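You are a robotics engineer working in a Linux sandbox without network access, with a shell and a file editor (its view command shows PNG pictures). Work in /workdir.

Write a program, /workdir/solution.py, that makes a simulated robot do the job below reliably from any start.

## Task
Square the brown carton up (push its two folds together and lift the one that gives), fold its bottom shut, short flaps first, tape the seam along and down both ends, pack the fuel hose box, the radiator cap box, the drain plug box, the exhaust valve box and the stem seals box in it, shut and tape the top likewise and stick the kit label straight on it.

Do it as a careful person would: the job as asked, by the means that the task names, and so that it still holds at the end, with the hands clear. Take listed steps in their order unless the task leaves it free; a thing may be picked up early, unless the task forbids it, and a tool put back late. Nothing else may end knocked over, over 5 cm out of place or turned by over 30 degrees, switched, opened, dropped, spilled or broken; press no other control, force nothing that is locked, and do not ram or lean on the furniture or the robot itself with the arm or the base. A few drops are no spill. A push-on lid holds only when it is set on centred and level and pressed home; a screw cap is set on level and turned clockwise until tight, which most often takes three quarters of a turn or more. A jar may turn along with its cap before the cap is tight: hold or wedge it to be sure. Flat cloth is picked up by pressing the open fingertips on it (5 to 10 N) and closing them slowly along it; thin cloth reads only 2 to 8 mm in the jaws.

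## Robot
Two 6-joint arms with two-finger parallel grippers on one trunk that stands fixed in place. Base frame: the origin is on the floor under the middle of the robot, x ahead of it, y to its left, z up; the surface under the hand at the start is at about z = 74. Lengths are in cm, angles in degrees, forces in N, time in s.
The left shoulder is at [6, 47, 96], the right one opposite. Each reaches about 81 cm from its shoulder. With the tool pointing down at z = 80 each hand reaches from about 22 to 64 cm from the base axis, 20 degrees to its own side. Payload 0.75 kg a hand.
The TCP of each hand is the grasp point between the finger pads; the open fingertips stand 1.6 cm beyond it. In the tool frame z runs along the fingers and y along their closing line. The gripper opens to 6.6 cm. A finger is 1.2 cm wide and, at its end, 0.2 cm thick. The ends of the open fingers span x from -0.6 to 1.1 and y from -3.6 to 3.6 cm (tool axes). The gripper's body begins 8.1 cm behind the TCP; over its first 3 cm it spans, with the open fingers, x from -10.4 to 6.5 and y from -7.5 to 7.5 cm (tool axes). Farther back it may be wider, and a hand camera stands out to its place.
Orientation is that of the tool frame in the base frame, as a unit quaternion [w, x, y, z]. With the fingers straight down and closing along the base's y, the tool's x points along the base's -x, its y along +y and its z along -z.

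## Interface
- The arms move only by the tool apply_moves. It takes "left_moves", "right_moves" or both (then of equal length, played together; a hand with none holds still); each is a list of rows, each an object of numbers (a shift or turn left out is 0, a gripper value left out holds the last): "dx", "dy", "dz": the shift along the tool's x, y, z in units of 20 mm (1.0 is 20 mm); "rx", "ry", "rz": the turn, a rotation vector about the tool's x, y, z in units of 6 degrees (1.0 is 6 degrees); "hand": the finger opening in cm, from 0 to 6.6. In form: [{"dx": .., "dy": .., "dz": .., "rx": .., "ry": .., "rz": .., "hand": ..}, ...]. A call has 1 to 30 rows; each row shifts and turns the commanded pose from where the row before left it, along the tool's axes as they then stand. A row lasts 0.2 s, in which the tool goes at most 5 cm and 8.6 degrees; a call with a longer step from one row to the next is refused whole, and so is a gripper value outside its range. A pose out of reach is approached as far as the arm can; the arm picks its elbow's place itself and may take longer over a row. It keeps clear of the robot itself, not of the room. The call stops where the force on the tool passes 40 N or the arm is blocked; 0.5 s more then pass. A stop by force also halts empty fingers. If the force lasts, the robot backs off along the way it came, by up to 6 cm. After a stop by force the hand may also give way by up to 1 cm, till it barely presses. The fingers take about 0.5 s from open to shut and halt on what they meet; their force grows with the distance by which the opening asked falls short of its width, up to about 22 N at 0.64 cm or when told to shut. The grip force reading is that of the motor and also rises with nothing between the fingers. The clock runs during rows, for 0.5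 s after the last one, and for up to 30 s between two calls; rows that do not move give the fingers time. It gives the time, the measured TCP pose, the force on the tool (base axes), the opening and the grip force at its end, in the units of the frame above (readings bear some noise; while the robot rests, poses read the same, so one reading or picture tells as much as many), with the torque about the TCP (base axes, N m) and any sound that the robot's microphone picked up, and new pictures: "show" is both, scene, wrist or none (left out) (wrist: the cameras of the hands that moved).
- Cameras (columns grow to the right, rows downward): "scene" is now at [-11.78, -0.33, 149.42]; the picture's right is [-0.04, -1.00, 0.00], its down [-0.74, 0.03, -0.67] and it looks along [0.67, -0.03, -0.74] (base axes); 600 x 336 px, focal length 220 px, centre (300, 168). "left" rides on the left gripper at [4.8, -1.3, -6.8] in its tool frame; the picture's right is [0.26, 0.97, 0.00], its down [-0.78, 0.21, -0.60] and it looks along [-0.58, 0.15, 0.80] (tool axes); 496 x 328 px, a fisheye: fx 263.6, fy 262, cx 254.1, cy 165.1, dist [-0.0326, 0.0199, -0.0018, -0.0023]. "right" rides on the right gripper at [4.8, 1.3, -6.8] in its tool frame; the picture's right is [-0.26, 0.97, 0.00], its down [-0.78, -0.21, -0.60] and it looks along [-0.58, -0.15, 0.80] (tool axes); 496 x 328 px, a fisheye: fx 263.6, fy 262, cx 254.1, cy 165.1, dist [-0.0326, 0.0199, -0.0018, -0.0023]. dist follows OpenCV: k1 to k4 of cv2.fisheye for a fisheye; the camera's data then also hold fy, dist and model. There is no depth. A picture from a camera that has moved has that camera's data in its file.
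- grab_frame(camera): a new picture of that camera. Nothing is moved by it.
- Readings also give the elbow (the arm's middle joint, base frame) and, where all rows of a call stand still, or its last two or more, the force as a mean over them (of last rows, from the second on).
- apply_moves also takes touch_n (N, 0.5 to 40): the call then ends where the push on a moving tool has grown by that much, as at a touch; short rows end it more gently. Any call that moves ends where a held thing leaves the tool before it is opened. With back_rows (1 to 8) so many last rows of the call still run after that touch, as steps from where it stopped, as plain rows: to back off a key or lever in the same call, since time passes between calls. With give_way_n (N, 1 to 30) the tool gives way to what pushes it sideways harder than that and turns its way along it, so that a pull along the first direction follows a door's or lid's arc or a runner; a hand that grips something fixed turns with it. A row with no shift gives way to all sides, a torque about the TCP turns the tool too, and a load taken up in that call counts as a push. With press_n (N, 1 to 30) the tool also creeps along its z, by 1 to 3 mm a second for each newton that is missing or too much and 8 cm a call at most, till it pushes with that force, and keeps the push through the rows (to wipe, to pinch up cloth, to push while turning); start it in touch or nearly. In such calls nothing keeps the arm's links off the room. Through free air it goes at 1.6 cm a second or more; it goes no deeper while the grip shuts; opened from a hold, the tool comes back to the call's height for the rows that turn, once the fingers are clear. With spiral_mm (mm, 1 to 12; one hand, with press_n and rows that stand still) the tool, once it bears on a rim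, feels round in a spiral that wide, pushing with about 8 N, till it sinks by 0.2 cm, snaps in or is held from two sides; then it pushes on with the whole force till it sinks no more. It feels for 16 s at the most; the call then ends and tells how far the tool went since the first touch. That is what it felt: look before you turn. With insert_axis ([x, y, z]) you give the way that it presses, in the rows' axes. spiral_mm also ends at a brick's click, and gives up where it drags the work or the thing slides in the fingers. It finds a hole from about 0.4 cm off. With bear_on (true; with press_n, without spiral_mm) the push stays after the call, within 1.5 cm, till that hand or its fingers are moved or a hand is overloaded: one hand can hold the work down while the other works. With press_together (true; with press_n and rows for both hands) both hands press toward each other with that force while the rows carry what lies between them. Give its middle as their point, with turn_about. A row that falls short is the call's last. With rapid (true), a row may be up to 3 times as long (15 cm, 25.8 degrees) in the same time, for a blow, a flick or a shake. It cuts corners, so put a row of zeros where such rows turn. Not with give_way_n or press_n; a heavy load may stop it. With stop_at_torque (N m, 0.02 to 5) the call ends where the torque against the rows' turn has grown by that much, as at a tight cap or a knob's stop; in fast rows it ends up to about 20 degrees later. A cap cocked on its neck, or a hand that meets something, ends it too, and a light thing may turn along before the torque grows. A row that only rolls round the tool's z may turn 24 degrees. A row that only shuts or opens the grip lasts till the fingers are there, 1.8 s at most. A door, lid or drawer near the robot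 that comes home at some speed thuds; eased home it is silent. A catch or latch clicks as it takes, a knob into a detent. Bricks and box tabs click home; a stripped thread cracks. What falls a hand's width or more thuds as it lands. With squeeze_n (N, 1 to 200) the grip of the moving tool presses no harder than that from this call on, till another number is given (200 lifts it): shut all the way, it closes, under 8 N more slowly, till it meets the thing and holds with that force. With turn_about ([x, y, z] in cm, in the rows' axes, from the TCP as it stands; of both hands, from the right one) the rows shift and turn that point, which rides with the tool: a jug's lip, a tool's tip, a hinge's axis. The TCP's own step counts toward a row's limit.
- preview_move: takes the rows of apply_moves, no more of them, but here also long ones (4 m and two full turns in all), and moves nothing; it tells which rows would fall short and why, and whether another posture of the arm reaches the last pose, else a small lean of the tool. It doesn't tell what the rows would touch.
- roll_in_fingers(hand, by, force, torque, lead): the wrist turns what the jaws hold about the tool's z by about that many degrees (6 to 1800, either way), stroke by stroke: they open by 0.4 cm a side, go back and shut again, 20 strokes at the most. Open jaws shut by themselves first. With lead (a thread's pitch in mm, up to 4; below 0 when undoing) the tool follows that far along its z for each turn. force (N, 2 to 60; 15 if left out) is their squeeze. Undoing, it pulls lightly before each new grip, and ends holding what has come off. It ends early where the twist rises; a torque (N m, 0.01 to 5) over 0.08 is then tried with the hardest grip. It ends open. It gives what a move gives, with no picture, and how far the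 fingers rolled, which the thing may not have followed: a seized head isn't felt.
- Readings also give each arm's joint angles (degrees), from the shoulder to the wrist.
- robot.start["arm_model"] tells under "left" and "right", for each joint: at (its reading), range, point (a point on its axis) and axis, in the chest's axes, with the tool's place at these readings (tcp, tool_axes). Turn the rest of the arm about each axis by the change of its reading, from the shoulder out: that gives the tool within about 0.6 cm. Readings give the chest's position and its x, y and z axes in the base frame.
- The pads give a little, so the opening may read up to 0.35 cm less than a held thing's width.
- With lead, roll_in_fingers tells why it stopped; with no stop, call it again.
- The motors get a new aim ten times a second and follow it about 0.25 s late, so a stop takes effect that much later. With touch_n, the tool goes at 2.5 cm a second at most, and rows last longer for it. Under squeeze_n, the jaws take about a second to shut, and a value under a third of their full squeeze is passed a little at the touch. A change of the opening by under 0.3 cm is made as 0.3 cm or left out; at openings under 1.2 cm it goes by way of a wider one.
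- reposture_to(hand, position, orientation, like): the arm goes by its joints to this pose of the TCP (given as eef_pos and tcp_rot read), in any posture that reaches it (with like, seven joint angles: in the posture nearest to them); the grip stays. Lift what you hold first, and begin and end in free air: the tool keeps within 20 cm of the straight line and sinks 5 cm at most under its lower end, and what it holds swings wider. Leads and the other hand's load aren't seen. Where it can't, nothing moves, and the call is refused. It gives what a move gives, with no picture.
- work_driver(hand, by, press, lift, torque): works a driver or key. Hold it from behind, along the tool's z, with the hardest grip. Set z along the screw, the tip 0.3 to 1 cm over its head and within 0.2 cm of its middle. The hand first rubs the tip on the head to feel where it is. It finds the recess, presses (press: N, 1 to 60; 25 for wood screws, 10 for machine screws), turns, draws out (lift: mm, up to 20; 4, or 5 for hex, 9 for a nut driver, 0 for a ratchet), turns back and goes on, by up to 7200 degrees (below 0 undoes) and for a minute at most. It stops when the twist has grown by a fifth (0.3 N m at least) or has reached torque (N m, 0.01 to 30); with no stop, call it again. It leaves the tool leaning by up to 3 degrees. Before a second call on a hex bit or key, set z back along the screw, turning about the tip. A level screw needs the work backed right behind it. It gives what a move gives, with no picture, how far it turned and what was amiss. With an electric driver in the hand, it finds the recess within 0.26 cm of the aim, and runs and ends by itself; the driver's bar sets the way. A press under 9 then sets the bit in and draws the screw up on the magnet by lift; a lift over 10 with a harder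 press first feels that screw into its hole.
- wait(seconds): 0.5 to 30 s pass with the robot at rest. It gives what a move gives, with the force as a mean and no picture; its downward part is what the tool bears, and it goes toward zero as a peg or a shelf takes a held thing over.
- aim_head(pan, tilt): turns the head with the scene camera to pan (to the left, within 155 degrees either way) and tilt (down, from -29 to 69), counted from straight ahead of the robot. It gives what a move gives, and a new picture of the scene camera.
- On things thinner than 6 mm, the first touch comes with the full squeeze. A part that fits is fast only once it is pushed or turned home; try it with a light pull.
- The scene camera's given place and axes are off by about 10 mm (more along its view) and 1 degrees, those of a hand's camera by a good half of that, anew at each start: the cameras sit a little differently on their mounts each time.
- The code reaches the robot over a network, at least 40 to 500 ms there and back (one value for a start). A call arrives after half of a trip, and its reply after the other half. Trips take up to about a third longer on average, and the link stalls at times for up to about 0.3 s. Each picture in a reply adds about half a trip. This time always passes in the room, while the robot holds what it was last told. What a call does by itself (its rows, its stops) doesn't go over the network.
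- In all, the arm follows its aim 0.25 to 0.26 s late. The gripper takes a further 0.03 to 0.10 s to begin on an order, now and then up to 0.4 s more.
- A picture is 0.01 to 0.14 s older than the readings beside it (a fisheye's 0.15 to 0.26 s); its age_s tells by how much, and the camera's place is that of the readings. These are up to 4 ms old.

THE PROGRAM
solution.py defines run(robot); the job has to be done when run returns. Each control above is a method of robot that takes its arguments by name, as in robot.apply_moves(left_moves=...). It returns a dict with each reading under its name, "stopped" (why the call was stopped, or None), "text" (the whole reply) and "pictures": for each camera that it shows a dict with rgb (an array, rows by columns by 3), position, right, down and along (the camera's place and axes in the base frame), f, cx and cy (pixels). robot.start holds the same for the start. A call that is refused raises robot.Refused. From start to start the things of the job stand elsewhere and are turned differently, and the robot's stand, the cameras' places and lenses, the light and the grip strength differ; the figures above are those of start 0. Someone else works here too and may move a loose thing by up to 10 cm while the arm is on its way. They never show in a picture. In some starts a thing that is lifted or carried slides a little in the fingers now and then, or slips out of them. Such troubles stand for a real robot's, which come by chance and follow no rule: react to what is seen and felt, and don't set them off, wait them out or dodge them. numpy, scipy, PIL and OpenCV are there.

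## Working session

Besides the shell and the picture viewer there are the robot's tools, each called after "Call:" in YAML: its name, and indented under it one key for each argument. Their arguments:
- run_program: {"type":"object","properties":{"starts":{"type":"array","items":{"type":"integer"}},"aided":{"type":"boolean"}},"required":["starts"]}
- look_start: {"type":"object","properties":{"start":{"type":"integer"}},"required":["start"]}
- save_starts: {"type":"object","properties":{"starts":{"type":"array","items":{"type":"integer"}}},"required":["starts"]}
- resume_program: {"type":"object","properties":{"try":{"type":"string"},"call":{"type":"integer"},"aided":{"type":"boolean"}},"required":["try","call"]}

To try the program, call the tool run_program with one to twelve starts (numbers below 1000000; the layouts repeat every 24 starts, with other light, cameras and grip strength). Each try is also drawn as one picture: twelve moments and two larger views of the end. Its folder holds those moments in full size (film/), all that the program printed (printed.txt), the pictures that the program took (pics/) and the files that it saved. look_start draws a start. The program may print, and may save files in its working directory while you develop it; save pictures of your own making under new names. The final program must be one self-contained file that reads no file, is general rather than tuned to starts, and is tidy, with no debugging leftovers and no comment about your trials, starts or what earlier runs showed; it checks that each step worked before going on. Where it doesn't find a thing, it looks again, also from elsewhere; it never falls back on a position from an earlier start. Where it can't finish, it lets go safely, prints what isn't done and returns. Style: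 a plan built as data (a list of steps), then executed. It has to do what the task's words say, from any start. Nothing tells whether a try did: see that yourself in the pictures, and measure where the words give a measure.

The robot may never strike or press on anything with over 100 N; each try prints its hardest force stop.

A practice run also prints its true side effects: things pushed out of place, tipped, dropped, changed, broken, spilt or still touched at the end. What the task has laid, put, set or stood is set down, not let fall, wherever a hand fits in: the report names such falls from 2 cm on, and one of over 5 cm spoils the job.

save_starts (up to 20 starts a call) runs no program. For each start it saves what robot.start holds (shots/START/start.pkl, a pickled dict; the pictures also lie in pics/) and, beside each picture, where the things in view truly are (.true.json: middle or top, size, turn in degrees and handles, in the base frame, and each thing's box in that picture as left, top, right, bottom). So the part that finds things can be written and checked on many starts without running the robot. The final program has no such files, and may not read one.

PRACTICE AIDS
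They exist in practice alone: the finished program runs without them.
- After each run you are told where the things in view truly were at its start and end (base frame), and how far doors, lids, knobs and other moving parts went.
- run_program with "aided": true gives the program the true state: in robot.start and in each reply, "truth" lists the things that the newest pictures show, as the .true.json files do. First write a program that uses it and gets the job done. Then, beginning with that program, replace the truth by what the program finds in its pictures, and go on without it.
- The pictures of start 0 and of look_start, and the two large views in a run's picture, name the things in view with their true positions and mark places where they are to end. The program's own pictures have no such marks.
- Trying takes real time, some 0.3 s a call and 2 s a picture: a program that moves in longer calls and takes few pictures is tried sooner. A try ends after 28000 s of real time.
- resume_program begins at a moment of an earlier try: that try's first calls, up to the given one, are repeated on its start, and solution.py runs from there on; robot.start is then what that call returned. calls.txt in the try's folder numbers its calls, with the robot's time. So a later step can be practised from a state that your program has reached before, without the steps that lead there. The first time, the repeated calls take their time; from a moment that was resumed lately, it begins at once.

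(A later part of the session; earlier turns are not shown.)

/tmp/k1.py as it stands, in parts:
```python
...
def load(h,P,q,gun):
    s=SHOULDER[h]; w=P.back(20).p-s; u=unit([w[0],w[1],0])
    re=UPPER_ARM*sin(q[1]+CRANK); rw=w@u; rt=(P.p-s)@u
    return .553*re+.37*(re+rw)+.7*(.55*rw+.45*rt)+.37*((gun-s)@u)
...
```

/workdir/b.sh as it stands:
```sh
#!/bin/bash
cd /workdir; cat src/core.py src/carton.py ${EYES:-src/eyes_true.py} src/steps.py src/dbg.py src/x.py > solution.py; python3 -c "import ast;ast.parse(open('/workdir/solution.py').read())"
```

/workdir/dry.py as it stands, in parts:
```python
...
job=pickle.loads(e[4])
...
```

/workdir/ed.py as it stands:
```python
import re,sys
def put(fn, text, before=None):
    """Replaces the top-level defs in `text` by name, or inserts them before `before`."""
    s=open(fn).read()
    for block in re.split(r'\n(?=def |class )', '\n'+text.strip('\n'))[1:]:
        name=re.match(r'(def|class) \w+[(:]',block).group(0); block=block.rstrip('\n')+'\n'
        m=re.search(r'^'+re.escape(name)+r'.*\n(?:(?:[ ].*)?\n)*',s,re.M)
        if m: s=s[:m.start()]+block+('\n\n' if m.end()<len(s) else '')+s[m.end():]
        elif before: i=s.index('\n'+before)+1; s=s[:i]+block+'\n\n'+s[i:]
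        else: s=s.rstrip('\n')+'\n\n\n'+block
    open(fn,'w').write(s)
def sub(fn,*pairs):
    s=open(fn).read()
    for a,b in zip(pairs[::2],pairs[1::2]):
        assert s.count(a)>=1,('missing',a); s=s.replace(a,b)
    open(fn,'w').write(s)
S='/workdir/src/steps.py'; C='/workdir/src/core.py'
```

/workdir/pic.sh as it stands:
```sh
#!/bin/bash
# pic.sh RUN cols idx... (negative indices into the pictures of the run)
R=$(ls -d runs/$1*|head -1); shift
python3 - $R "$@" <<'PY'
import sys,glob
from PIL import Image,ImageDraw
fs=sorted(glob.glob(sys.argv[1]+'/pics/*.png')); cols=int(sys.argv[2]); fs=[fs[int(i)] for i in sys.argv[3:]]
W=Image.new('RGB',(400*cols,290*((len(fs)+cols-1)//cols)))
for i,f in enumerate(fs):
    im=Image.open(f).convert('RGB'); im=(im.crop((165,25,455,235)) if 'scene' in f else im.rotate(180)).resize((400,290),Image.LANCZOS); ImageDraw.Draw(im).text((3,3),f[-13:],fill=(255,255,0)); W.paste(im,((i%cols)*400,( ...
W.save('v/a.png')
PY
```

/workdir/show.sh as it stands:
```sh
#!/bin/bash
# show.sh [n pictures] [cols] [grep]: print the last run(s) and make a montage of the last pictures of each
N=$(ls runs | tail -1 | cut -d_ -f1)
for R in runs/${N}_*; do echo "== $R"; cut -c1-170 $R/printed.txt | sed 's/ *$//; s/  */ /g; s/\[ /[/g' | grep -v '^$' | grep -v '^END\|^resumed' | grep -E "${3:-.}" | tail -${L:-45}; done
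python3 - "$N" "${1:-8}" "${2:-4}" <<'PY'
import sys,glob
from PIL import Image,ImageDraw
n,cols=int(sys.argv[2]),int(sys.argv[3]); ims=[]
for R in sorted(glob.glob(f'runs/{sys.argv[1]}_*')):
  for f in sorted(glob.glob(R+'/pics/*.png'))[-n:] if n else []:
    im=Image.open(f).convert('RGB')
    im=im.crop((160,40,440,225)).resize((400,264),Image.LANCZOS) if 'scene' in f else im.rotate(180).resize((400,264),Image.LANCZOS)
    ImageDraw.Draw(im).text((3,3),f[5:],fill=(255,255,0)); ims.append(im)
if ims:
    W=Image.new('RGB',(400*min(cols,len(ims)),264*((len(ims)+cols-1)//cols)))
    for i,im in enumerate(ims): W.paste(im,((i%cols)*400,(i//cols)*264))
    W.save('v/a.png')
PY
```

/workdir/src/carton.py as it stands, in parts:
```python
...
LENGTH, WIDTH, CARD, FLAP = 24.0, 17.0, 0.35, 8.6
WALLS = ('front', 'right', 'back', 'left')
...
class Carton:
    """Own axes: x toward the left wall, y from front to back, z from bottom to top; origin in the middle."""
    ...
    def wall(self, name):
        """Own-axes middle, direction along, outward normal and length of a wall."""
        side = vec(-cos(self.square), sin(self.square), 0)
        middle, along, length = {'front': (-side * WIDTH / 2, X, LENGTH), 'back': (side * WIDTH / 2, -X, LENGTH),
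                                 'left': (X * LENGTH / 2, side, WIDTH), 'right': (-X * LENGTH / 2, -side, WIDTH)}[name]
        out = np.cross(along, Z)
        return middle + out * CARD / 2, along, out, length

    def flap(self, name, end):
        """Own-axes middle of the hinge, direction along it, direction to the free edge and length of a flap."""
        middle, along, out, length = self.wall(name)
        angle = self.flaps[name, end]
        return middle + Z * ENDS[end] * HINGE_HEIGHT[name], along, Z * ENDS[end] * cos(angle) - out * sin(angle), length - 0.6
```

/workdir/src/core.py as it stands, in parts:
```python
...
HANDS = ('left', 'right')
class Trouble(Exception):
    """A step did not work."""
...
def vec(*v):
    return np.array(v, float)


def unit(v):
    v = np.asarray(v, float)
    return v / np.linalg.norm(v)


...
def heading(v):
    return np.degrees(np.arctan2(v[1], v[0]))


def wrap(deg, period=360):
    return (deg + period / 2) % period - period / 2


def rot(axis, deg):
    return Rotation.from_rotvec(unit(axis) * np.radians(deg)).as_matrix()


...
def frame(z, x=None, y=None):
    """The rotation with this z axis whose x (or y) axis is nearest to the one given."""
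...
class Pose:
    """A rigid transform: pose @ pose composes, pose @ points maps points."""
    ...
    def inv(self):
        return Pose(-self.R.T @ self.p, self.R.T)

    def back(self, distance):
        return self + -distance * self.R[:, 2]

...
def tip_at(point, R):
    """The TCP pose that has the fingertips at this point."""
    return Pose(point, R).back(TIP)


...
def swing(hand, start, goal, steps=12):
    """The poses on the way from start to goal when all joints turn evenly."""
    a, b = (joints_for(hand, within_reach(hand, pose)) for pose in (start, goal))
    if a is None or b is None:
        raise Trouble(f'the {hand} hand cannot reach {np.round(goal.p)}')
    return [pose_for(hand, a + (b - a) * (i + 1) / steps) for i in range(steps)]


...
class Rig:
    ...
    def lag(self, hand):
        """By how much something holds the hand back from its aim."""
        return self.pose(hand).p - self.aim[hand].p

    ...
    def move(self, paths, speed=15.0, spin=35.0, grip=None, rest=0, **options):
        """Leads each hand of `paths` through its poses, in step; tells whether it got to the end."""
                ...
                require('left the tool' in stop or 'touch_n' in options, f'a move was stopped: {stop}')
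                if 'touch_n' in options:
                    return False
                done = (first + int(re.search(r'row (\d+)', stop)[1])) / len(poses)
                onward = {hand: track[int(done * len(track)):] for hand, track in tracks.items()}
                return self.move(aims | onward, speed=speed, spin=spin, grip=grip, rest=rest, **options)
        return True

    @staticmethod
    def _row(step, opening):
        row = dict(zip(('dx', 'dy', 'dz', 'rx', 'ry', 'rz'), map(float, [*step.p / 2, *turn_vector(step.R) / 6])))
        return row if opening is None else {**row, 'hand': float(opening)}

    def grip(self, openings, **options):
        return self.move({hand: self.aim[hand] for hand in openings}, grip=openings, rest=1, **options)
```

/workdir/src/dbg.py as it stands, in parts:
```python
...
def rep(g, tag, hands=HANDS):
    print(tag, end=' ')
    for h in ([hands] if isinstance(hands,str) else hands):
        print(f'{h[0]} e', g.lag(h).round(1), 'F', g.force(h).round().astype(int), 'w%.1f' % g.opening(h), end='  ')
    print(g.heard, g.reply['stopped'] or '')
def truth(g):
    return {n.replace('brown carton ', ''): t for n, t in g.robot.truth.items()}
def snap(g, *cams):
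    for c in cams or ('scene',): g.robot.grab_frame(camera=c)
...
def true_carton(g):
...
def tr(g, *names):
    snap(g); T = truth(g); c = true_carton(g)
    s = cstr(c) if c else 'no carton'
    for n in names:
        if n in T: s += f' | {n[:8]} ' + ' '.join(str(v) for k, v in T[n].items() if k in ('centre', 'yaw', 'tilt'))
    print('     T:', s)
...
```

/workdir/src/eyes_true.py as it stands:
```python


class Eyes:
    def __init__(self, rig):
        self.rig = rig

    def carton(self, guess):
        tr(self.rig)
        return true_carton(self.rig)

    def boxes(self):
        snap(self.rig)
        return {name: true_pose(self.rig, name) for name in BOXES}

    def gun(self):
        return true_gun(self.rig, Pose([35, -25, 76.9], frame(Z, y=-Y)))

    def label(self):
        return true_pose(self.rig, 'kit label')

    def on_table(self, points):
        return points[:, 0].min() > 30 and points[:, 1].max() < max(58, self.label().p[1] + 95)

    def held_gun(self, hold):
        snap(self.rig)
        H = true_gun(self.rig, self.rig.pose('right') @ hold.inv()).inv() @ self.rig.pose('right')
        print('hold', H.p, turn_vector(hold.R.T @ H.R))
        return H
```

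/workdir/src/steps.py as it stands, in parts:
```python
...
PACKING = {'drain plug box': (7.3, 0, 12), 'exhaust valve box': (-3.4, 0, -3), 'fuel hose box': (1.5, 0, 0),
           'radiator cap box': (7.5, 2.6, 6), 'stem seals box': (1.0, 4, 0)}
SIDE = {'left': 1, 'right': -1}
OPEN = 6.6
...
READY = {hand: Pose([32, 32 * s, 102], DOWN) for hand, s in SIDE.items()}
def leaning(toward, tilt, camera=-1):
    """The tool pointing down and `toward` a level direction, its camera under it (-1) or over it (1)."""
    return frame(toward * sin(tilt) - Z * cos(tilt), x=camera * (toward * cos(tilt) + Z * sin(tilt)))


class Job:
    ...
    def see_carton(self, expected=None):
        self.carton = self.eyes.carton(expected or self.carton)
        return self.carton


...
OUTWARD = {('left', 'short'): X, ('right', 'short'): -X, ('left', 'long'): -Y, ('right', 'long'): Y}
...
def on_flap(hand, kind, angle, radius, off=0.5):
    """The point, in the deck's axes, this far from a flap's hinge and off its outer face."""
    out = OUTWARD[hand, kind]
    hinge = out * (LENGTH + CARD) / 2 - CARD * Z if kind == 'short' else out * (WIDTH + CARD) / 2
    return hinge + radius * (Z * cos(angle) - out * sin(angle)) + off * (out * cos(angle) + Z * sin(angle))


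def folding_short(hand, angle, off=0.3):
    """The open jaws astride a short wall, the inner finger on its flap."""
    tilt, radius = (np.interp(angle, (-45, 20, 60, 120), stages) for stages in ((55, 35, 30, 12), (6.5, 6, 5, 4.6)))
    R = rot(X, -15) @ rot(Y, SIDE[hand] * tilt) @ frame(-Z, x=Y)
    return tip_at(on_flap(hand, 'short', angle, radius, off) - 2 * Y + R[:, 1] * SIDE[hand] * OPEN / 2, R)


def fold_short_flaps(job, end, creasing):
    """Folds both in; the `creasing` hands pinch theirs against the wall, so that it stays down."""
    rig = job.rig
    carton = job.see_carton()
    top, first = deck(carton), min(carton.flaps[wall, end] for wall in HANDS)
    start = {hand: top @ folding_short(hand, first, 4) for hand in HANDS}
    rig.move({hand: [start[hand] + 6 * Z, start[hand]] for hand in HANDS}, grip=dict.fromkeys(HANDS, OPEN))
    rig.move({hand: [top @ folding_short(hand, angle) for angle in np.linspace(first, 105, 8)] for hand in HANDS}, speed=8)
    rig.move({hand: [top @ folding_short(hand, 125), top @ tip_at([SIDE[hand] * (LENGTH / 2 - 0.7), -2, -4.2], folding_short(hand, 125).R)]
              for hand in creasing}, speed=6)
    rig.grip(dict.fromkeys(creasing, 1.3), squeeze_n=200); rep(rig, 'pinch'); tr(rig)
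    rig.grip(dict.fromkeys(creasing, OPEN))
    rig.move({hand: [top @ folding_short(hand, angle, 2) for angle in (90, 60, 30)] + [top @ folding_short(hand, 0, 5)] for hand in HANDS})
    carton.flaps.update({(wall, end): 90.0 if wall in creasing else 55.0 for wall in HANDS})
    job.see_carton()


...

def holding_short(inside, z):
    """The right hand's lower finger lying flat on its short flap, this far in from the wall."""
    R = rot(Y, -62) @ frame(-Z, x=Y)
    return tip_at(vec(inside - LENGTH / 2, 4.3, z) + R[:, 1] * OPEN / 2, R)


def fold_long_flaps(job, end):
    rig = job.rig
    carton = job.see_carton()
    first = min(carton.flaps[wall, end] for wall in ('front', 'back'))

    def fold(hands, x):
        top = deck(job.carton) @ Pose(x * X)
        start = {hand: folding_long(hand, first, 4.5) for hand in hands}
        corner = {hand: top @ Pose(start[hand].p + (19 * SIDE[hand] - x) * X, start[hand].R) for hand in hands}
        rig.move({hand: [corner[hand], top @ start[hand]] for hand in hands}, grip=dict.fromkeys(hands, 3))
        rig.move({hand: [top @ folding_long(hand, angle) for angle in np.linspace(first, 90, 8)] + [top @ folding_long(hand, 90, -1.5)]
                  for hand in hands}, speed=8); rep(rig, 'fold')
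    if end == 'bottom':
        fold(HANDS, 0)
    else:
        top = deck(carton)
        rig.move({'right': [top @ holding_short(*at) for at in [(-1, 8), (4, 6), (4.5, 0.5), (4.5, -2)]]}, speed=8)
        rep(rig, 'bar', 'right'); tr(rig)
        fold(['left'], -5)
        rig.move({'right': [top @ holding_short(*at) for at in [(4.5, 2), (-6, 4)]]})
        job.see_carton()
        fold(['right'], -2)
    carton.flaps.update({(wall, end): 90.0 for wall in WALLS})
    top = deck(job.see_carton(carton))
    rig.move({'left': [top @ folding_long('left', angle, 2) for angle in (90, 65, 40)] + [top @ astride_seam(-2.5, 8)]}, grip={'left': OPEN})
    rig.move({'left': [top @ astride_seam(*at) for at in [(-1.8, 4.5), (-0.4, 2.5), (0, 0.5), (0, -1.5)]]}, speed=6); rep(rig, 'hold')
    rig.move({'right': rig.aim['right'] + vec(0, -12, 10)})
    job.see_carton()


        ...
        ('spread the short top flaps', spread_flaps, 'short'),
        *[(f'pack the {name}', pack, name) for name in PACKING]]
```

View /workdir/v/a.png

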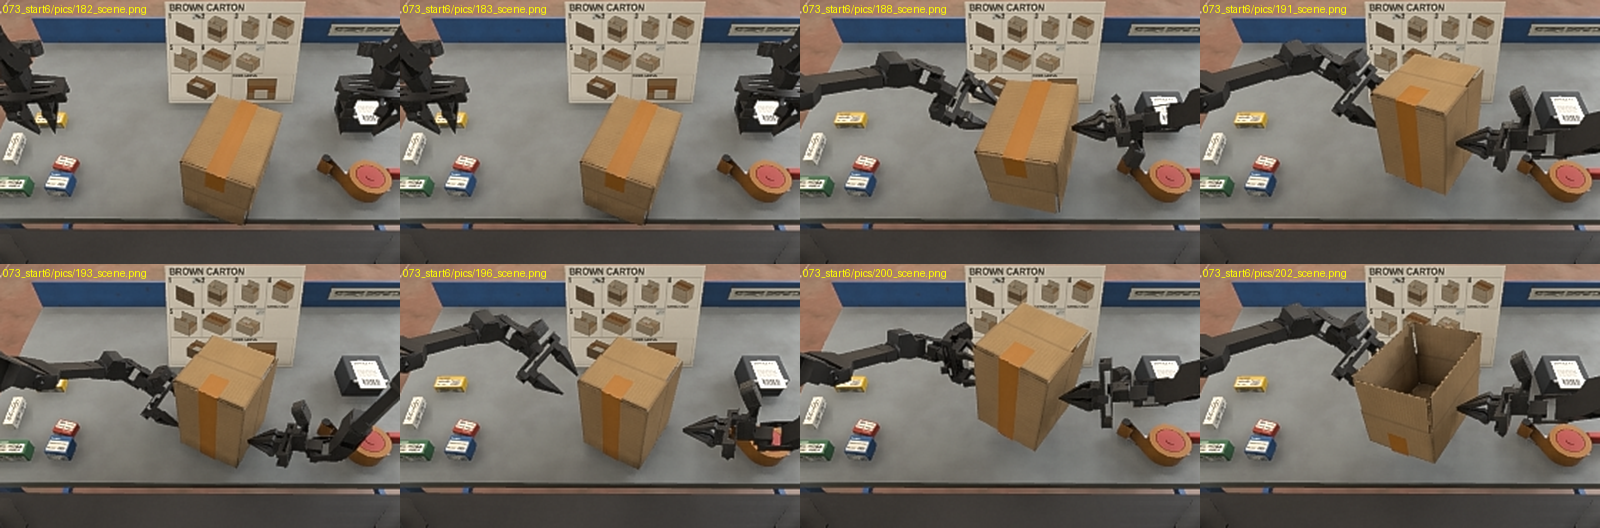

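```bash
cd /workdir; python3 - <<'E'
from ed import *
sub(C,"""    @staticmethod
    def _row(""","""    def press(self, poses, depth, limit, strain):
        \"\"\"Moves the hands to poses(depth), deeper and deeper till they are held back by `strain`; returns the depth.\"\"\"
        while True:
            self.move(poses(depth), speed=5)
            held = np.mean([self.lag(hand) @ (pose.p - poses(depth + 1)[hand].p) for hand, pose in poses(depth).items()])
            print('   press %.1f %.1f' % (depth, held))
            if held > strain - 0.15 or depth >= limit:
                return depth
            depth = min(limit, depth + strain + 0.15 - max(held, 0))

    @staticmethod
    def _row(""")
put(S,'''
def on_spit(axle, depth):
    """The shut fingertips pressed this deep into both long walls."""
    return {hand: axle @ tip_at(OUTWARD[hand, 'long'] * (WIDTH / 2 + CARD - depth), rot(Y, roll) @ leaning(-OUTWARD[hand, 'long'], 62))
            for hand, roll in zip(HANDS, (15, -45))}


def turn_over(job):
    """Lifts the carton between two fingertips, near its open end, so that its weight swings it upright."""
    rig = job.rig
    for _ in range(5):
        pose = job.see_carton().pose
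        if pose.R[2, 2] > 0.7:
            return rig.move({hand: swing(hand, rig.aim[hand], READY[hand]) for hand in HANDS})
        here = Pose(pose @ (4.3 * Z), rot(Z, 145 + wrap(heading(pose.R[:, 1]) - 55, 180))) @ Pose(1.5 * pose.R[2, 2] * X)
        apart = on_spit(here, -3)
        rig.move({hand: swing(hand, rig.aim[hand], apart[hand].back(3) + 8 * Z) + [apart[hand]] for hand in HANDS}, grip=dict.fromkeys(HANDS, 0))
        depth = rig.press(lambda depth: on_spit(here, depth), 0, 3, 0.9); rep(rig, 'pinch')
        for z in (3, 6, 9, 12): rig.move(on_spit(here + z * Z, depth), speed=4); tr(rig)
        rig.move(on_spit(job.bench + 21 * Z, depth), speed=6); rep(rig, 'up'); tr(rig)
        drop = rig.press(lambda drop: on_spit(job.bench + -drop * Z, depth), -12, -8, 0.5); rep(rig, 'down'); tr(rig)
        rig.move(on_spit(job.bench + -drop * Z, -3), speed=4)
        rig.move({hand: rig.aim[hand].back(4) + 9 * Z for hand in HANDS})
        job.carton.pose = job.bench @ Pose(5.25 * Z, frame(Z, y=Y * np.sign(here.R[:, 1] @ pose.R[:, 1])))
    raise Trouble('the carton could not be turned over')
''')
E
./b.sh; ./dry.py 070 140
```

```text
DRY FAIL pack the drain plug box the drain plug box could not be picked up ['pack:811 grip = take_box(job, name)', "take_box:456 raise Trouble(f'the {name} could not be picked up')"]
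```

Call:
resume_program:
  try: "070_start6"
  call: 140
  aided: true

```text
start 6: the program ran to its end; ended at 509 s after 115 calls; force stops 0; side effects: none; picture: runs/074_start6/film.png
truly, at the start (base frame, cm): brown carton middle [43.5, -1.5, 74.2], turned -90.0 degrees; fuel hose box middle [44.0, 20.5, 76.0], turned -93.0 degrees; brown carton inside top [39.0, -1.5, 82.8], turned -90.0 degrees; radiator cap box middle [34.8, 38.8, 76.0], turned -96.0 degrees; drain plug box middle [62.0, 18.9, 75.3], turned -63.0 degrees; exhaust valve box middle [52.5, 25.9, 75.4], turned 75.0 degrees; stem seals box middle [42.1, 39.4, 75.1], turned 74.0 degrees; kit label middle [58.5, -50.5, 81.5], turned -90.0 degrees; brown carton back bottom flap middle [34.1, -18.5, 75.2], turned to 0.0 degrees (shut 90.0, open 0.0); brown carton front bottom flap middle [34.1, -1.5, 74.2], turned to 0.0 degrees (shut 90.0, open 0.0); brown carton back wall middle [43.5, -18.5, 75.2], turned to 178.0 degrees (shut 90.0, open 0.0); brown carton left bottom flap middle [34.5, 2.0, 74.9], turned to 0.0 degrees (shut 90.0, open 0.0); brown carton left wall middle [43.5, 2.0, 74.9], turned to 2.0 degrees (shut 90.0, open 0.0); brown carton back top flap middle [52.9, -18.5, 75.2], turned to 0.0 degrees (shut 90.0, open 0.0); brown carton front top flap middle [52.9, -1.5, 74.2], turned to 0.0 degrees (shut 90.0, open 0.0); brown carton left top flap middle [52.5, 2.0, 74.9], turned to 0.0 degrees (shut 90.0, open 0.0)
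truly, at the end (base frame, cm): brown carton middle [33.4, -12.7, 79.2], turned 152.0 degrees; fuel hose box middle [35.1, -6.2, 76.6], turned -117.0 degrees; radiator cap box middle [29.6, -3.1, 79.3], turned 63.0 degrees; drain plug box middle [29.9, -3.1, 76.0], turned -118.0 degrees; exhaust valve box middle [39.2, -8.4, 76.1], turned -117.0 degrees; stem seals box middle [35.6, -6.5, 79.6], turned 62.0 degrees; kit label middle [58.5, -50.5, 81.5], turned -90.0 degrees; brown carton front top flap middle [32.4, -14.5, 88.1], turned to -29.7 degrees (shut 90.0, open 0.0); red tape gun middle [36.3, -49.0, 76.9], turned 89.0 degrees; brown carton left top flap middle [50.0, -11.7, 87.6], turned to -30.3 degrees (shut 90.0, open 0.0); brown carton back top flap middle [42.3, 4.6, 88.1], turned to -29.0 degrees (shut 90.0, open 0.0); brown carton right top flap middle [24.6, 1.9, 87.6], turned to -31.5 degrees (shut 90.0, open 0.0); brown carton left wall middle [48.1, -10.7, 79.2], turned to 88.7 degrees (shut 90.0, open 0.0); brown carton front bottom flap middle [35.4, -8.9, 74.2], turned to 90.3 degrees (shut 90.0, open 0.0); brown carton back wall middle [41.3, 2.8, 79.2], turned to 91.3 degrees (shut 90.0, open 0.0); brown carton left bottom flap middle [44.2, -8.8, 74.6], turned to 90.1 degrees (shut 90.0, open 0.0)
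truly, parts that move: brown carton back bottom flap turns from 90 (shut) to 0 (open) degrees: 0 at the start, 0 to 90.7 on the way, 90.3 at the end; brown carton front bottom flap turns from 90 (shut) to 0 (open) degrees: 0 at the start, 0 to 90.5 on the way, 90.3 at the end; brown carton back wall turns from 90 (shut) to 0 (open) degrees: 178 at the start, 91.3 to 178 on the way, 91.3 at the end; brown carton left bottom flap turns from 90 (shut) to 0 (open) degrees: 0 at the start, 0 to 97.8 on the way, 90.1 at the end; brown carton left wall turns from 90 (shut) to 0 (open) degrees: 2 at the start, 2 to 88.7 on the way, 88.7 at the end; brown carton back top flap turns from 90 (shut) to 0 (open) degrees: 0 at the start, -61.2 to 0.4 on the way, -29 at the end; brown carton front top flap turns from 90 (shut) to 0 (open) degrees: 0 at the start, -63.3 to 9 on the way, -29.7 at the end; brown carton left top flap turns from 90 (shut) to 0 (open) degrees: 0 at the start, -64.1 to 0 on the way, -30.3 at the end
```

```bash
cd /workdir; L=70 ./show.sh 8 4
```

```text
== runs/074_start6
 press 0.9 1.0
pinch l e [1.2 1.2 -0.1] F [-2 14 2] w0.0 r e [0.1 -0.5 0. ] F [-8 -14 6] w0.0
 T: p [37.5 -6.7 89. ] yaw 162 tilt 172 sq 89 B[f90 b91 l98] T[]
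 T: p [36.9 -6.6 91.1] yaw 164 tilt 164 sq 89 B[f90 b91 l98] T[]
 T: p [36.4 -6.7 92.7] yaw 166 tilt 147 sq 89 B[f90 r100 b91 l98] T[]
 T: p [40.1 -8.9 90.2] yaw -32 tilt 55 sq 89 B[f90 b91 l96] T[]
up l e [1.8 1.5 -0.4] F [1 13 0] w0.0 r e [-0.2 -0.2 -0.4] F [-3 -9 -2] w0.0
 T: p [37.2 -5. 90. ] yaw -42 tilt 55 sq 89 B[f90 b91 l96] T[]
 press -12.0 -0.1
 press -11.3 -0.3
 press -10.7 -0.2
 press -10.0 0.4
down l e [1.6 1.4 0.3] F [2 13 7] w0.0 r e [-0.4 -0. 0.5] F [-13 -16 15] w0.0
 T: p [38.3 -5.1 79.2] yaw -30 tilt 0 sq 89 B[f90 b91] T[f9]
 T: p [38.1 -5.4 79.2] yaw -29 tilt 0 sq 89 B[f90 b91] T[]
@163 t326 turn the carton over
 T: p [38.1 -5.4 79.2] yaw -29 tilt 0 sq 89 B[f90 l95] T[]
out l e [-0.7 -1. 0.8] F [-2 -3 7] w6.6 r e [0.1 0.4 0.6] F [-2 1 8] w6.6
 T: p [37.8 -5.9 79.2] yaw -29 tilt 0 sq 89 B[f90 b91] T[f-63 b-61]
@168 t337 spread the long top flaps
 T: p [37.9 -5.8 79.2] yaw -29 tilt 0 sq 89 B[f90 l95] T[f-30 b-29]
out l e [0.5 -0.1 0.7] F [4 -6 3] w6.6 r e [-0.3 0.7 0.7] F [-8 -1 3] w6.6
 T: p [37.7 -5.3 79.2] yaw -29 tilt 0 sq 89 B[r98 l95] T[f-30 r-67 b-29 l-64]
@173 t348 spread the short top flaps
 T: p [37.5 -5.5 79.2] yaw -30 tilt 0 sq 89 B[f90 l95] T[f-30 r-32 b-29 l-30]
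 lean ('left', 14) pack:817
set l e [-0.1 -0.1 0.2] F [1 -2 2] w4.8
[7.2 2.1 0.5]
 lean ('left', 14) pack:821
[7.5 2.1 -0. ]
 lean ('left', 14) pack:822
@189 t380 pack the drain plug box
 T: p [37.5 -5.5 79.2] yaw -30 tilt 0 sq 89 B[f90 l95] T[f-30 r-32 b-29 l-30]
 lean ('left', 24) pack:817
 lean ('left', 13) pack:818
 lean ('left', 13) pack:819
set l e [-0.3 -0.2 0.7] F [-1 0 7] w2.8
[-3.3 2.1 0.5]
 lean ('left', 24) pack:821
[-3.3 1.6 -0. ]
 lean ('left', 24) pack:822
@206 t414 pack the exhaust valve box
 T: p [37.9 -5.2 79.2] yaw -28 tilt 0 sq 89 B[f90 l92] T[f-30 r-32 b-29 l-30]
 lean ('left', 16) pack:817
 lean ('left', 4) pack:818
 lean ('left', 4) pack:819
set l e [-0.3 -0.1 0.2] F [1 -2 5] w4.5
[1.6 2.2 -0.1]
 lean ('left', 16) pack:821
[1.5 2.2 -0.3]
 lean ('left', 16) pack:822
@223 t448 pack the fuel hose box
 T: p [37.9 -5.2 79.2] yaw -28 tilt 0 sq 89 B[f90] T[f-30 r-32 b-29 l-30]
 lean ('left', 11) pack:817
set l e [-0.1 -0.1 0.1] F [3 -1 3] w5.5
[7.5 2. 2.6]
 lean ('left', 11) pack:821
[7.7 2. 2.4]
 lean ('left', 11) pack:822
@239 t479 pack the radiator cap box
 T: p [37.3 -4.9 79.2] yaw -28 tilt 0 sq 89 B[f90] T[f-30 r-32 b-29 l-30]
 lean ('left', 16) pack:817
 lean ('left', 5) pack:818
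 lean ('left', 4) pack:819
set l e [-0.1 -0.3 0.2] F [-4 8 2] w4.5
[0.9 2.2 4.1]
 lean ('left', 16) pack:821
[0.8 2.2 3.6]
 lean ('left', 16) pack:822
@255 t509 pack the stem seals box
```

View /workdir/v/a.png

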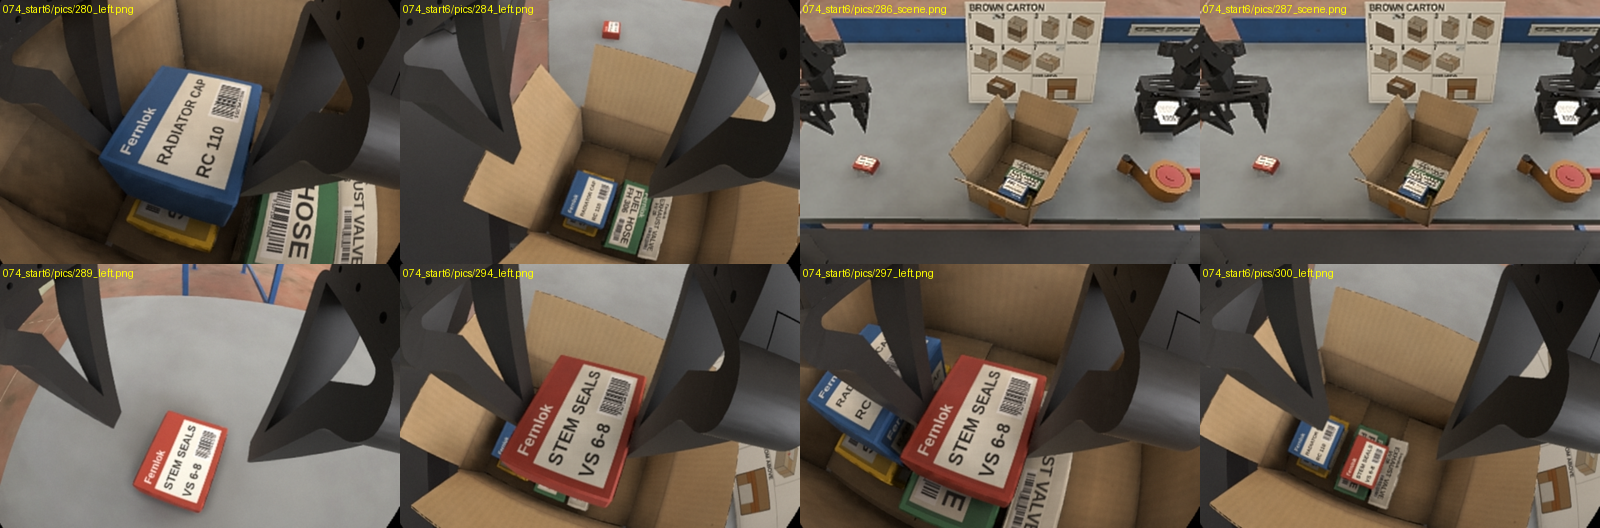

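```bash
cd /workdir; python3 - <<'E'
from ed import *
put(S,'''
def holding_short(inside, z):
    """The left hand's lower finger lying flat on its short flap, this far in from the wall."""
    R = rot(Y, 60) @ frame(-Z, x=-Y)
    return tip_at(vec(LENGTH / 2 - inside, -4.3, z) + R[:, 1] * OPEN / 2, R)


def folding_long(hand, angle, off=0.5):
    tilt, radius = np.interp(angle, (-40, 10), (55, 42)), np.interp(angle, (-20, 50), (7, 6))
    return tip_at(on_flap(hand, 'long', angle, radius, off), rot(Y, 18 * SIDE[hand]) @ leaning(-OUTWARD[hand, 'long'], tilt))
''')
sub(S,"""        rig.move({'right': [top @ holding_short(*at) for at in [(-1, 8), (4, 6), (4.5, 0.5), (4.5, -2)]]}, speed=8)
        rep(rig, 'bar', 'right'); tr(rig)
        fold(['left'], -5)
        rig.move({'right': [top @ holding_short(*at) for at in [(4.5, 2), (-6, 4)]]})
        job.see_carton()
        fold(['right'], -2)""","""        rig.move({'left': [top @ holding_short(*at) for at in [(-1, 8), (4, 6), (4.5, 0.5), (4.5, -2.5)]]}, speed=8)
        rep(rig, 'bar', 'left'); tr(rig)
        fold(['right'], 3)
        rig.move({'left': [top @ holding_short(*at) for at in [(4.5, 2), (-6, 4)]]})
        job.see_carton()
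        fold(['left'], 2)""",
"for name in PACKING]]","""for name in PACKING],
        ('fold the short top flaps', fold_short_flaps, 'top', ['right']),
        ('fold the long top flaps', fold_long_flaps, 'top'),
        ('take the tape gun', take_gun),
        ('tape the top', tape_seam),
        ('lay the gun down', lay_gun_down)]""")
sub('src/eyes_true.py',"return true_carton(self.rig)","""c = true_carton(self.rig)
        if abs(wrap(heading(c.pose.R[:, 0]) - 120)) > 90 and c.pose.R[2, 2] > 0.7:
            other = dict(zip(WALLS, WALLS[2:] + WALLS[:2]))
            c = Carton(c.pose @ Pose(R=rot(Z, 180)), c.square, {(other[w], e): a for (w, e), a in c.flaps.items()})
        return c""")
E
echo "UNTIL='zzz'; TRACE={'fold':3}" > src/x.py; ./b.sh; ./dry.py 074 255
```

```text
   lean ('right', 26) fold_short_flaps:634
   lean ('right', 19) fold_short_flaps:635
DRY FAIL fold the short top flaps the left hand cannot reach [23.  5. 89.] [  85.3   19.8  111.2  -62.1   51.5 -177.1] ['fold_short_flaps:635 rig.move({hand: [top @ folding_short(hand, angle) for angle in np.lins']
```

```bash
cd /workdir; python3 - <<'E'
from ed import *
put(S,'''
def folding_short(hand, angle, off=0.3):
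    """The open jaws astride a short wall, the inner finger on its flap."""
    tilt, radius = (np.interp(angle, (-30, 20, 60, 120), stages) for stages in ((38, 35, 30, 12), (7, 6, 5, 4.6)))
    R = rot(Z, 90 + 90 * SIDE[hand]) @ rot(X, -15) @ rot(Y, -tilt) @ frame(-Z, x=Y)
    return tip_at(on_flap(hand, 'short', angle, radius, off) + SIDE[hand] * Y - R[:, 1] * OPEN / 2, R)
''')
sub(S,"tip_at([SIDE[hand] * (LENGTH / 2 - 0.7), -2, -4.2]","tip_at([SIDE[hand] * (LENGTH / 2 - 0.7), SIDE[hand], -4.2]")
E
./b.sh; ./dry.py 074 255;  ./dry.py 070 94 | head
```

```text
   lean ('right', 19) fold_short_flaps:634
   lean ('right', 12) fold_short_flaps:635
   lean ('right', 13) fold_short_flaps:640
fold the short top flaps 9 right fold_short_flaps:634 [20.0, 61.0, 32.0, 39.0, 85.0, -45.0]
dry ok
   lean ('right', 11) fold_short_flaps:634
   lean ('right', 6) fold_short_flaps:640
DRY FAIL pack the drain plug box the drain plug box could not be picked up ['pack:815 grip = take_box(job, name)', "take_box:460 raise Trouble(f'the {name} could not be picked up')"]
```

Call:
resume_program:
  try: "074_start6"
  call: 255
  aided: true

```text
start 6: the program ran to its end; ended at 653 s after 63 calls; force stops 0; side effects: none; picture: runs/075_start6/film.png
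truly, at the start (base frame, cm): brown carton middle [43.5, -1.5, 74.2], turned -90.0 degrees; fuel hose box middle [44.0, 20.5, 76.0], turned -93.0 degrees; brown carton inside top [39.0, -1.5, 82.8], turned -90.0 degrees; radiator cap box middle [34.8, 38.8, 76.0], turned -96.0 degrees; drain plug box middle [62.0, 18.9, 75.3], turned -63.0 degrees; exhaust valve box middle [52.5, 25.9, 75.4], turned 75.0 degrees; stem seals box middle [42.1, 39.4, 75.1], turned 74.0 degrees; kit label middle [58.5, -50.5, 81.5], turned -90.0 degrees; brown carton back bottom flap middle [34.1, -18.5, 75.2], turned to 0.0 degrees (shut 90.0, open 0.0); brown carton front bottom flap middle [34.1, -1.5, 74.2], turned to 0.0 degrees (shut 90.0, open 0.0); brown carton back wall middle [43.5, -18.5, 75.2], turned to 178.0 degrees (shut 90.0, open 0.0); brown carton left bottom flap middle [34.5, 2.0, 74.9], turned to 0.0 degrees (shut 90.0, open 0.0); brown carton left wall middle [43.5, 2.0, 74.9], turned to 2.0 degrees (shut 90.0, open 0.0); brown carton back top flap middle [52.9, -18.5, 75.2], turned to 0.0 degrees (shut 90.0, open 0.0); brown carton front top flap middle [52.9, -1.5, 74.2], turned to 0.0 degrees (shut 90.0, open 0.0); brown carton left top flap middle [52.5, 2.0, 74.9], turned to 0.0 degrees (shut 90.0, open 0.0)
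truly, at the end (base frame, cm): brown carton middle [35.0, -15.0, 79.2], turned 154.0 degrees; fuel hose box middle [36.6, -8.4, 76.5], turned -115.0 degrees; radiator cap box middle [30.9, -5.4, 79.3], turned 65.0 degrees; drain plug box middle [31.2, -5.4, 76.0], turned -115.0 degrees; stem seals box middle [37.1, -8.6, 79.6], turned 64.0 degrees; kit label middle [58.5, -50.5, 81.5], turned -90.0 degrees; brown carton front top flap middle [36.9, -11.2, 84.3], turned to 90.2 degrees (shut 90.0, open 0.0); red tape gun middle [37.8, -48.1, 76.9], turned 88.0 degrees; brown carton left top flap middle [45.7, -10.7, 83.5], turned to 95.3 degrees (shut 90.0, open 0.0); brown carton right top flap middle [31.6, -3.7, 83.9], turned to 90.0 degrees (shut 90.0, open 0.0); brown carton left wall middle [49.6, -12.5, 79.2], turned to 88.8 degrees (shut 90.0, open 0.0); brown carton back top flap middle [40.4, -3.2, 84.3], turned to 90.3 degrees (shut 90.0, open 0.0); brown carton right wall middle [27.7, -1.8, 79.2], turned to 88.8 degrees (shut 90.0, open 0.0); brown carton back wall middle [42.3, 0.7, 79.2], turned to 91.2 degrees (shut 90.0, open 0.0); brown carton back bottom flap middle [40.4, -3.2, 74.2], turned to 90.0 degrees (shut 90.0, open 0.0); label feeder middle [61.1, -50.5, 77.7], turned -90.0 degrees
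truly, parts that move: brown carton back bottom flap turns from 90 (shut) to 0 (open) degrees: 0 at the start, 0 to 90.7 on the way, 90 at the end; brown carton front bottom flap turns from 90 (shut) to 0 (open) degrees: 0 at the start, 0 to 90.5 on the way, 90 at the end; brown carton back wall turns from 90 (shut) to 0 (open) degrees: 178 at the start, 91.2 to 178 on the way, 91.2 at the end; brown carton left bottom flap turns from 90 (shut) to 0 (open) degrees: 0 at the start, 0 to 97.8 on the way, 89.9 at the end; brown carton left wall turns from 90 (shut) to 0 (open) degrees: 2 at the start, 2 to 88.8 on the way, 88.8 at the end; brown carton back top flap turns from 90 (shut) to 0 (open) degrees: 0 at the start, -61.2 to 90.3 on the way, 90.3 at the end; brown carton front top flap turns from 90 (shut) to 0 (open) degrees: 0 at the start, -63.3 to 90.5 on the way, 90.2 at the end; brown carton left top flap turns from 90 (shut) to 0 (open) degrees: 0 at the start, -64.1 to 163.9 on the way, 95.3 at the end
```

```bash
cd /workdir; L=70 ./show.sh 0; ./pic.sh 075 4 1 2 4 8 13 15 -4 -1
```

```text
== runs/075_start6
 T: p [37.3 -4.9 79.2] yaw -28 tilt 0 sq 89 B[f90 l90] T[f-30 r-32 b-29 l-30]
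 lean ('right', 19) fold_short_flaps:634
 lean ('right', 12) fold_short_flaps:635
 !! stop at call 260 row 2 (right hand): the held thing left the tool; the commanded
pinch l e [0.1 -0.3 0.5] F [2 -3 4] w6.6 r e [0.1 0.1 0.3] F [-5 -2 2] w1.2
 T: p [37.1 -5. 79.2] yaw -30 tilt 0 sq 89 B[f90 b90 l90] T[f-30 r100 l164]
 lean ('right', 13) fold_short_flaps:640
 T: p [37.1 -5. 79.2] yaw -30 tilt 0 sq 89 B[l90] T[f-30 r58 b-29 l95]
@267 t526 fold the short top flaps
 T: p [37.1 -5. 79.2] yaw -30 tilt 0 sq 89 B[l90] T[f-30 r58 b-29 l95]
bar l e [0.3 -0.5 2.7] F [-7 9 25] w6.3
 T: p [37.5 -5.4 79.2] yaw -30 tilt 0 sq 89 B[f90 b90] T[f-30 r95 b-29 l95]
#272 r[0.1 -0.2 -0.1] p [37.5 -5.4 79.2] yaw -30 tilt 0 sq 89 B[f90 b90 l90] T[f-30 r95 b-29 l95]
#274 r[0. -0.1 -0. ] p [37.4 -5.4 79.2] yaw -30 tilt 0 sq 89 B[f90 b90 l90] T[f7 r95 b-29 l95]
#276 r[-0.1 -0.1 0.3] p [37.5 -5.4 79.2] yaw -30 tilt 0 sq 89 B[f90 b90 l90] T[f52 r95 b-29 l95]
#278 r[0.3 0.5 1.9] p [37.5 -5.4 79.2] yaw -30 tilt 0 sq 89 B[f90 b90 l90] T[f90 r95 b-29 l95]
fold l e [0.3 -0.5 2.7] F [-4 6 23] w6.3 r e [0.3 0.5 1.9] F [-5 -5 17] w2.9
 T: p [37.5 -5.4 79.2] yaw -30 tilt 0 sq 89 B[f90 b90 l90] T[f90 r90 b-29 l95]
#282 l[0. 0.1 0.1] p [37.5 -5.4 79.2] yaw -30 tilt 0 sq 89 B[f90 b90 l90] T[f90 r90 b-29 l95]
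#284 l[0.5 0.4 -0. ] p [37.5 -5.4 79.2] yaw -30 tilt 0 sq 89 B[f90 b90 l90] T[f90 r90 l95]
#286 l[0.5 0.3 0.6] p [37.5 -5.4 79.2] yaw -30 tilt 0 sq 89 B[f90 b90 l90] T[f90 r90 b50 l95]
#288 l[0.3 -0.8 2.9] p [37.5 -5.4 79.2] yaw -30 tilt 0 sq 89 B[f90 b90 l90] T[f90 r90 b90 l95]
fold l e [0.3 -0.8 2.9] F [0 1 17] w2.9 r e [0.3 0.5 1.9] F [-3 -2 18] w2.9
 T: p [37.5 -5.4 79.2] yaw -30 tilt 0 sq 89 B[f90 b90 l90] T[f90 r90 b90 l95]
hold l e [0.5 -0.3 2.8] F [-7 12 24] w6.6 r e [0.4 0.5 1.9] F [-4 -6 16] w2.9
 T: p [37.5 -5.4 79.2] yaw -30 tilt 0 sq 89 B[f90 b90 l90] T[f85 r90 b90 l95]
@293 t565 fold the long top flaps
gun r e [-0.1 -0. -0. ] F [0 -1 3] w2.2
@300 t589 take the tape gun
 T: p [37.5 -5.5 79.2] yaw -30 tilt 0 sq 89 B[f90 b90] T[f85 r90 b90 l95]
hold [3. 17.1 0.2] [1.8 0.6 -1.7]
@310 t624 tape the top
down r e [0. -0.1 -0.1] F [-4 3 -2] w2.2
 T: p [38.6 -7.2 79.2] yaw -26 tilt 0 sq 89 B[f90 b90] T[f90 r90 b90 l95] | red tape [37.8, -48.1, 76.9] 88.0 0
@318 t653 lay the gun down
```

View /workdir/v/a.png

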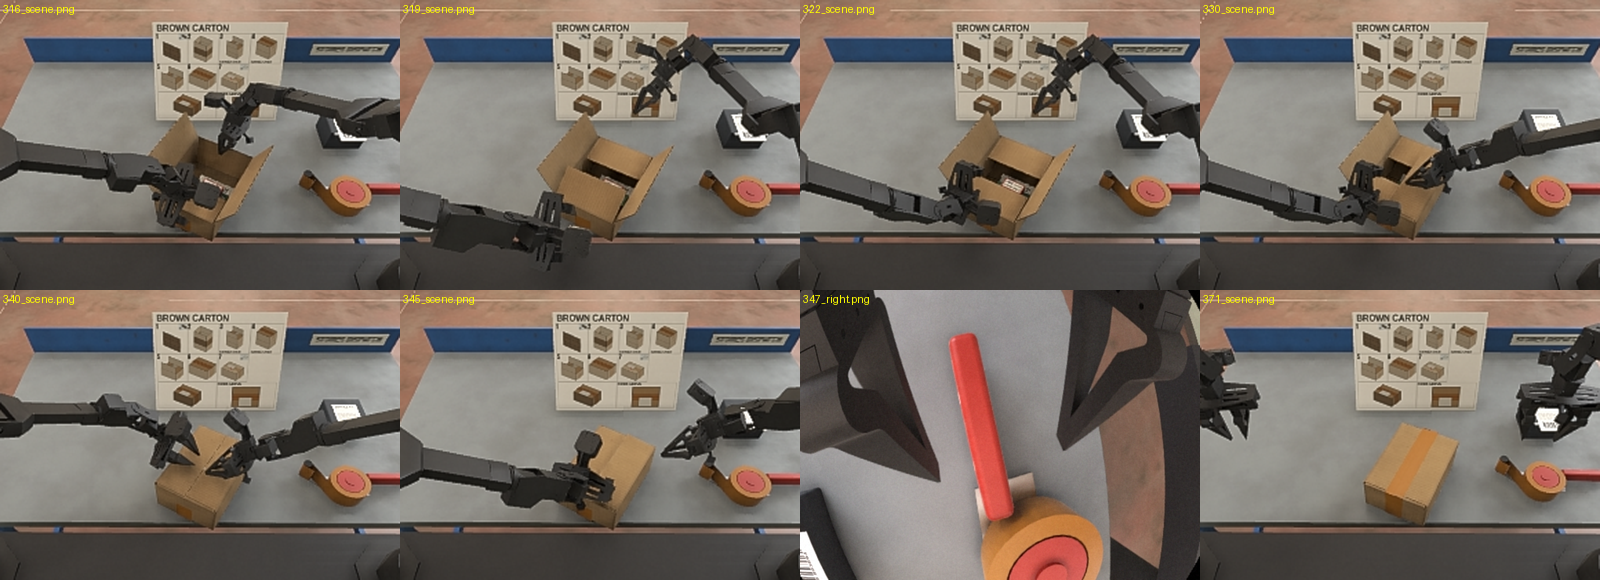

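```bash
cd /workdir; python3 - <<'E'
import json,glob
for s in range(24):
    T={}
    for f in glob.glob(f'shots/{s}/pics/*.true.json'):
        d=json.load(open(f)); d=d if isinstance(d,list) else d['things']
        for t in d: T[t['name']]=t
    l=T.get('kit label'); g=T.get('red tape gun')
    if s==0: print(l, T.get('label feeder'))
    print(s, l and (l['centre'][:2],l['yaw']), g and (g['centre'][:2],g['yaw']), end=' | ' if s%2==0 else '\n')
E
cat > src/x.py <<'E'
def look_at(hand, eye, target):
    eye=vec(*eye); z=unit(vec(*target)-eye); C=frame(z,y=Z+0.3*X)
    along=vec(-0.58,0.15*SIDE[hand],0.8); down=vec(-0.78,0.21*SIDE[hand],-0.6)
    return Pose(eye,C)@Pose([4.8,-1.3*SIDE[hand],-6.8],frame(along,y=down)).inv()
def extra(job):
    g=job.rig; L=job.label.p
    for eye,t in [(L+vec(-16,0,10),L),(L+vec(-17,6,1.5),L+vec(-5,0,0)),((47,-12,97),(66,-10,90))]:
        g.move({'right':swing('right',g.aim['right'],look_at('right',eye,vec(*t)+4*Z))}); snap(g,'right')
        g.move({'right':g.aim['right']+10*Z})
    for n in ('kit label','label feeder'): print(truth(g)[n])
E
./b.sh; ./dry.py 075 318
```

```text
{'name': 'kit label', 'centre': [43.5, -40.1, 81.5], 'size': [7.6, 11.4, 0.0], 'yaw': -114.0, 'tilt': 0, 'foot_top_z': [81.4, 81.6]} None
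0 ([43.5, -40.1], -114.0) None | 1 ([55.9, -44.1], -66.0) ([37.1, -47.2], 70.0)
2 ([58.5, -45.5], -90.0) None | 3 ([48.5, -48.3], -82.0) None
4 ([53.3, -44.9], -81.0) ([35.9, -42.2], 67.0) | 5 ([53.5, -40.5], -90.0) None
6 ([58.5, -50.5], -90.0) None | 7 ([66.3, -35.4], -119.0) None
8 ([59.8, -43.7], -95.0) None | 9 ([51.8, -41.4], -123.0) None
10 ([53.5, -50.5], -90.0) None | 11 ([53.4, -29.6], -91.0) None
12 ([56.4, -36.2], -105.0) None | 13 ([50.9, -39.8], -87.0) None
14 ([58.5, -35.5], -90.0) None | 15 ([42.2, -41.7], -87.0) None
16 ([46.5, -22.8], -85.0) None | 17 ([58.5, -40.5], -90.0) None
18 ([61.6, -45.8], -77.0) None | 19 ([53.5, -40.5], -90.0) ([30.0, -39.7], 90.0)
20 ([58.5, -40.5], -90.0) ([35.0, -39.6], 90.0) | 21 ([63.8, -50.9], -53.0) None
22 ([62.5, -35.3], -115.0) None | 23 ([43.4, -32.4], -65.0) None
dry ok
```

Call:
resume_program:
  try: "075_start6"
  call: 318
  aided: true

```text
start 6: the program ran to its end; ended at 670 s after 9 calls; force stops 0; side effects: none; picture: runs/076_start6/film.png
truly, at the start (base frame, cm): brown carton middle [43.5, -1.5, 74.2], turned -90.0 degrees; fuel hose box middle [44.0, 20.5, 76.0], turned -93.0 degrees; brown carton inside top [39.0, -1.5, 82.8], turned -90.0 degrees; radiator cap box middle [34.8, 38.8, 76.0], turned -96.0 degrees; drain plug box middle [62.0, 18.9, 75.3], turned -63.0 degrees; exhaust valve box middle [52.5, 25.9, 75.4], turned 75.0 degrees; stem seals box middle [42.1, 39.4, 75.1], turned 74.0 degrees; kit label middle [58.5, -50.5, 81.5], turned -90.0 degrees; brown carton back bottom flap middle [34.1, -18.5, 75.2], turned to 0.0 degrees (shut 90.0, open 0.0); brown carton front bottom flap middle [34.1, -1.5, 74.2], turned to 0.0 degrees (shut 90.0, open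 0.0); brown carton back wall middle [43.5, -18.5, 75.2], turned to 178.0 degrees (shut 90.0, open 0.0); brown carton left bottom flap middle [34.5, 2.0, 74.9], turned to 0.0 degrees (shut 90.0, open 0.0); brown carton left wall middle [43.5, 2.0, 74.9], turned to 2.0 degrees (shut 90.0, open 0.0); brown carton back top flap middle [52.9, -18.5, 75.2], turned to 0.0 degrees (shut 90.0, open 0.0); brown carton front top flap middle [52.9, -1.5, 74.2], turned to 0.0 degrees (shut 90.0, open 0.0); brown carton left top flap middle [52.5, 2.0, 74.9], turned to 0.0 degrees (shut 90.0, open 0.0)
truly, at the end (base frame, cm): brown carton middle [35.0, -15.0, 79.2], turned 154.0 degrees; fuel hose box middle [36.6, -8.4, 76.5], turned -115.0 degrees; brown carton inside top [38.8, -7.2, 74.8], turned 154.0 degrees; radiator cap box middle [30.9, -5.4, 79.3], turned 65.0 degrees; drain plug box middle [31.2, -5.4, 76.0], turned -115.0 degrees; exhaust valve box middle [40.6, -10.4, 76.0], turned -115.0 degrees; stem seals box middle [37.1, -8.6, 79.6], turned 64.0 degrees; kit label middle [58.5, -50.5, 81.5], turned -90.0 degrees; brown carton left top flap middle [45.7, -10.7, 83.5], turned to 95.3 degrees (shut 90.0, open 0.0); brown carton left wall middle [49.6, -12.5, 79.2], turned to 88.8 degrees (shut 90.0, open 0.0); brown carton back top flap middle [40.4, -3.2, 84.3], turned to 90.3 degrees (shut 90.0, open 0.0); brown carton front top flap middle [36.9, -11.2, 84.3], turned to 90.2 degrees (shut 90.0, open 0.0); brown carton back wall middle [42.3, 0.7, 79.2], turned to 91.2 degrees (shut 90.0, open 0.0); leaflet middle [78.9, -10.0, 87.3], turned -90.0 degrees; brown carton left bottom flap middle [45.7, -10.7, 74.5], turned to 89.7 degrees (shut 90.0, open 0.0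); brown carton right top flap middle [31.6, -3.7, 83.9], turned to 90.0 degrees (shut 90.0, open 0.0)
truly, parts that move: brown carton back bottom flap turns from 90 (shut) to 0 (open) degrees: 0 at the start, 0 to 90.3 on the way, 90 at the end; brown carton front bottom flap turns from 90 (shut) to 0 (open) degrees: 0 at the start, 0 to 90.3 on the way, 90 at the end; brown carton back wall turns from 90 (shut) to 0 (open) degrees: 178 at the start, 91.2 to 178 on the way, 91.2 at the end; brown carton left bottom flap turns from 90 (shut) to 0 (open) degrees: 0 at the start, 0 to 90.1 on the way, 89.7 at the end; brown carton left wall turns from 90 (shut) to 0 (open) degrees: 2 at the start, 2 to 88.8 on the way, 88.8 at the end; brown carton back top flap turns from 90 (shut) to 0 (open) degrees: 0 at the start, -29 to 90.3 on the way, 90.3 at the end; brown carton front top flap turns from 90 (shut) to 0 (open) degrees: 0 at the start, -29.7 to 90.5 on the way, 90.2 at the end; brown carton left top flap turns from 90 (shut) to 0 (open) degrees: 0 at the start, -30.3 to 163.9 on the way, 95.3 at the end
```

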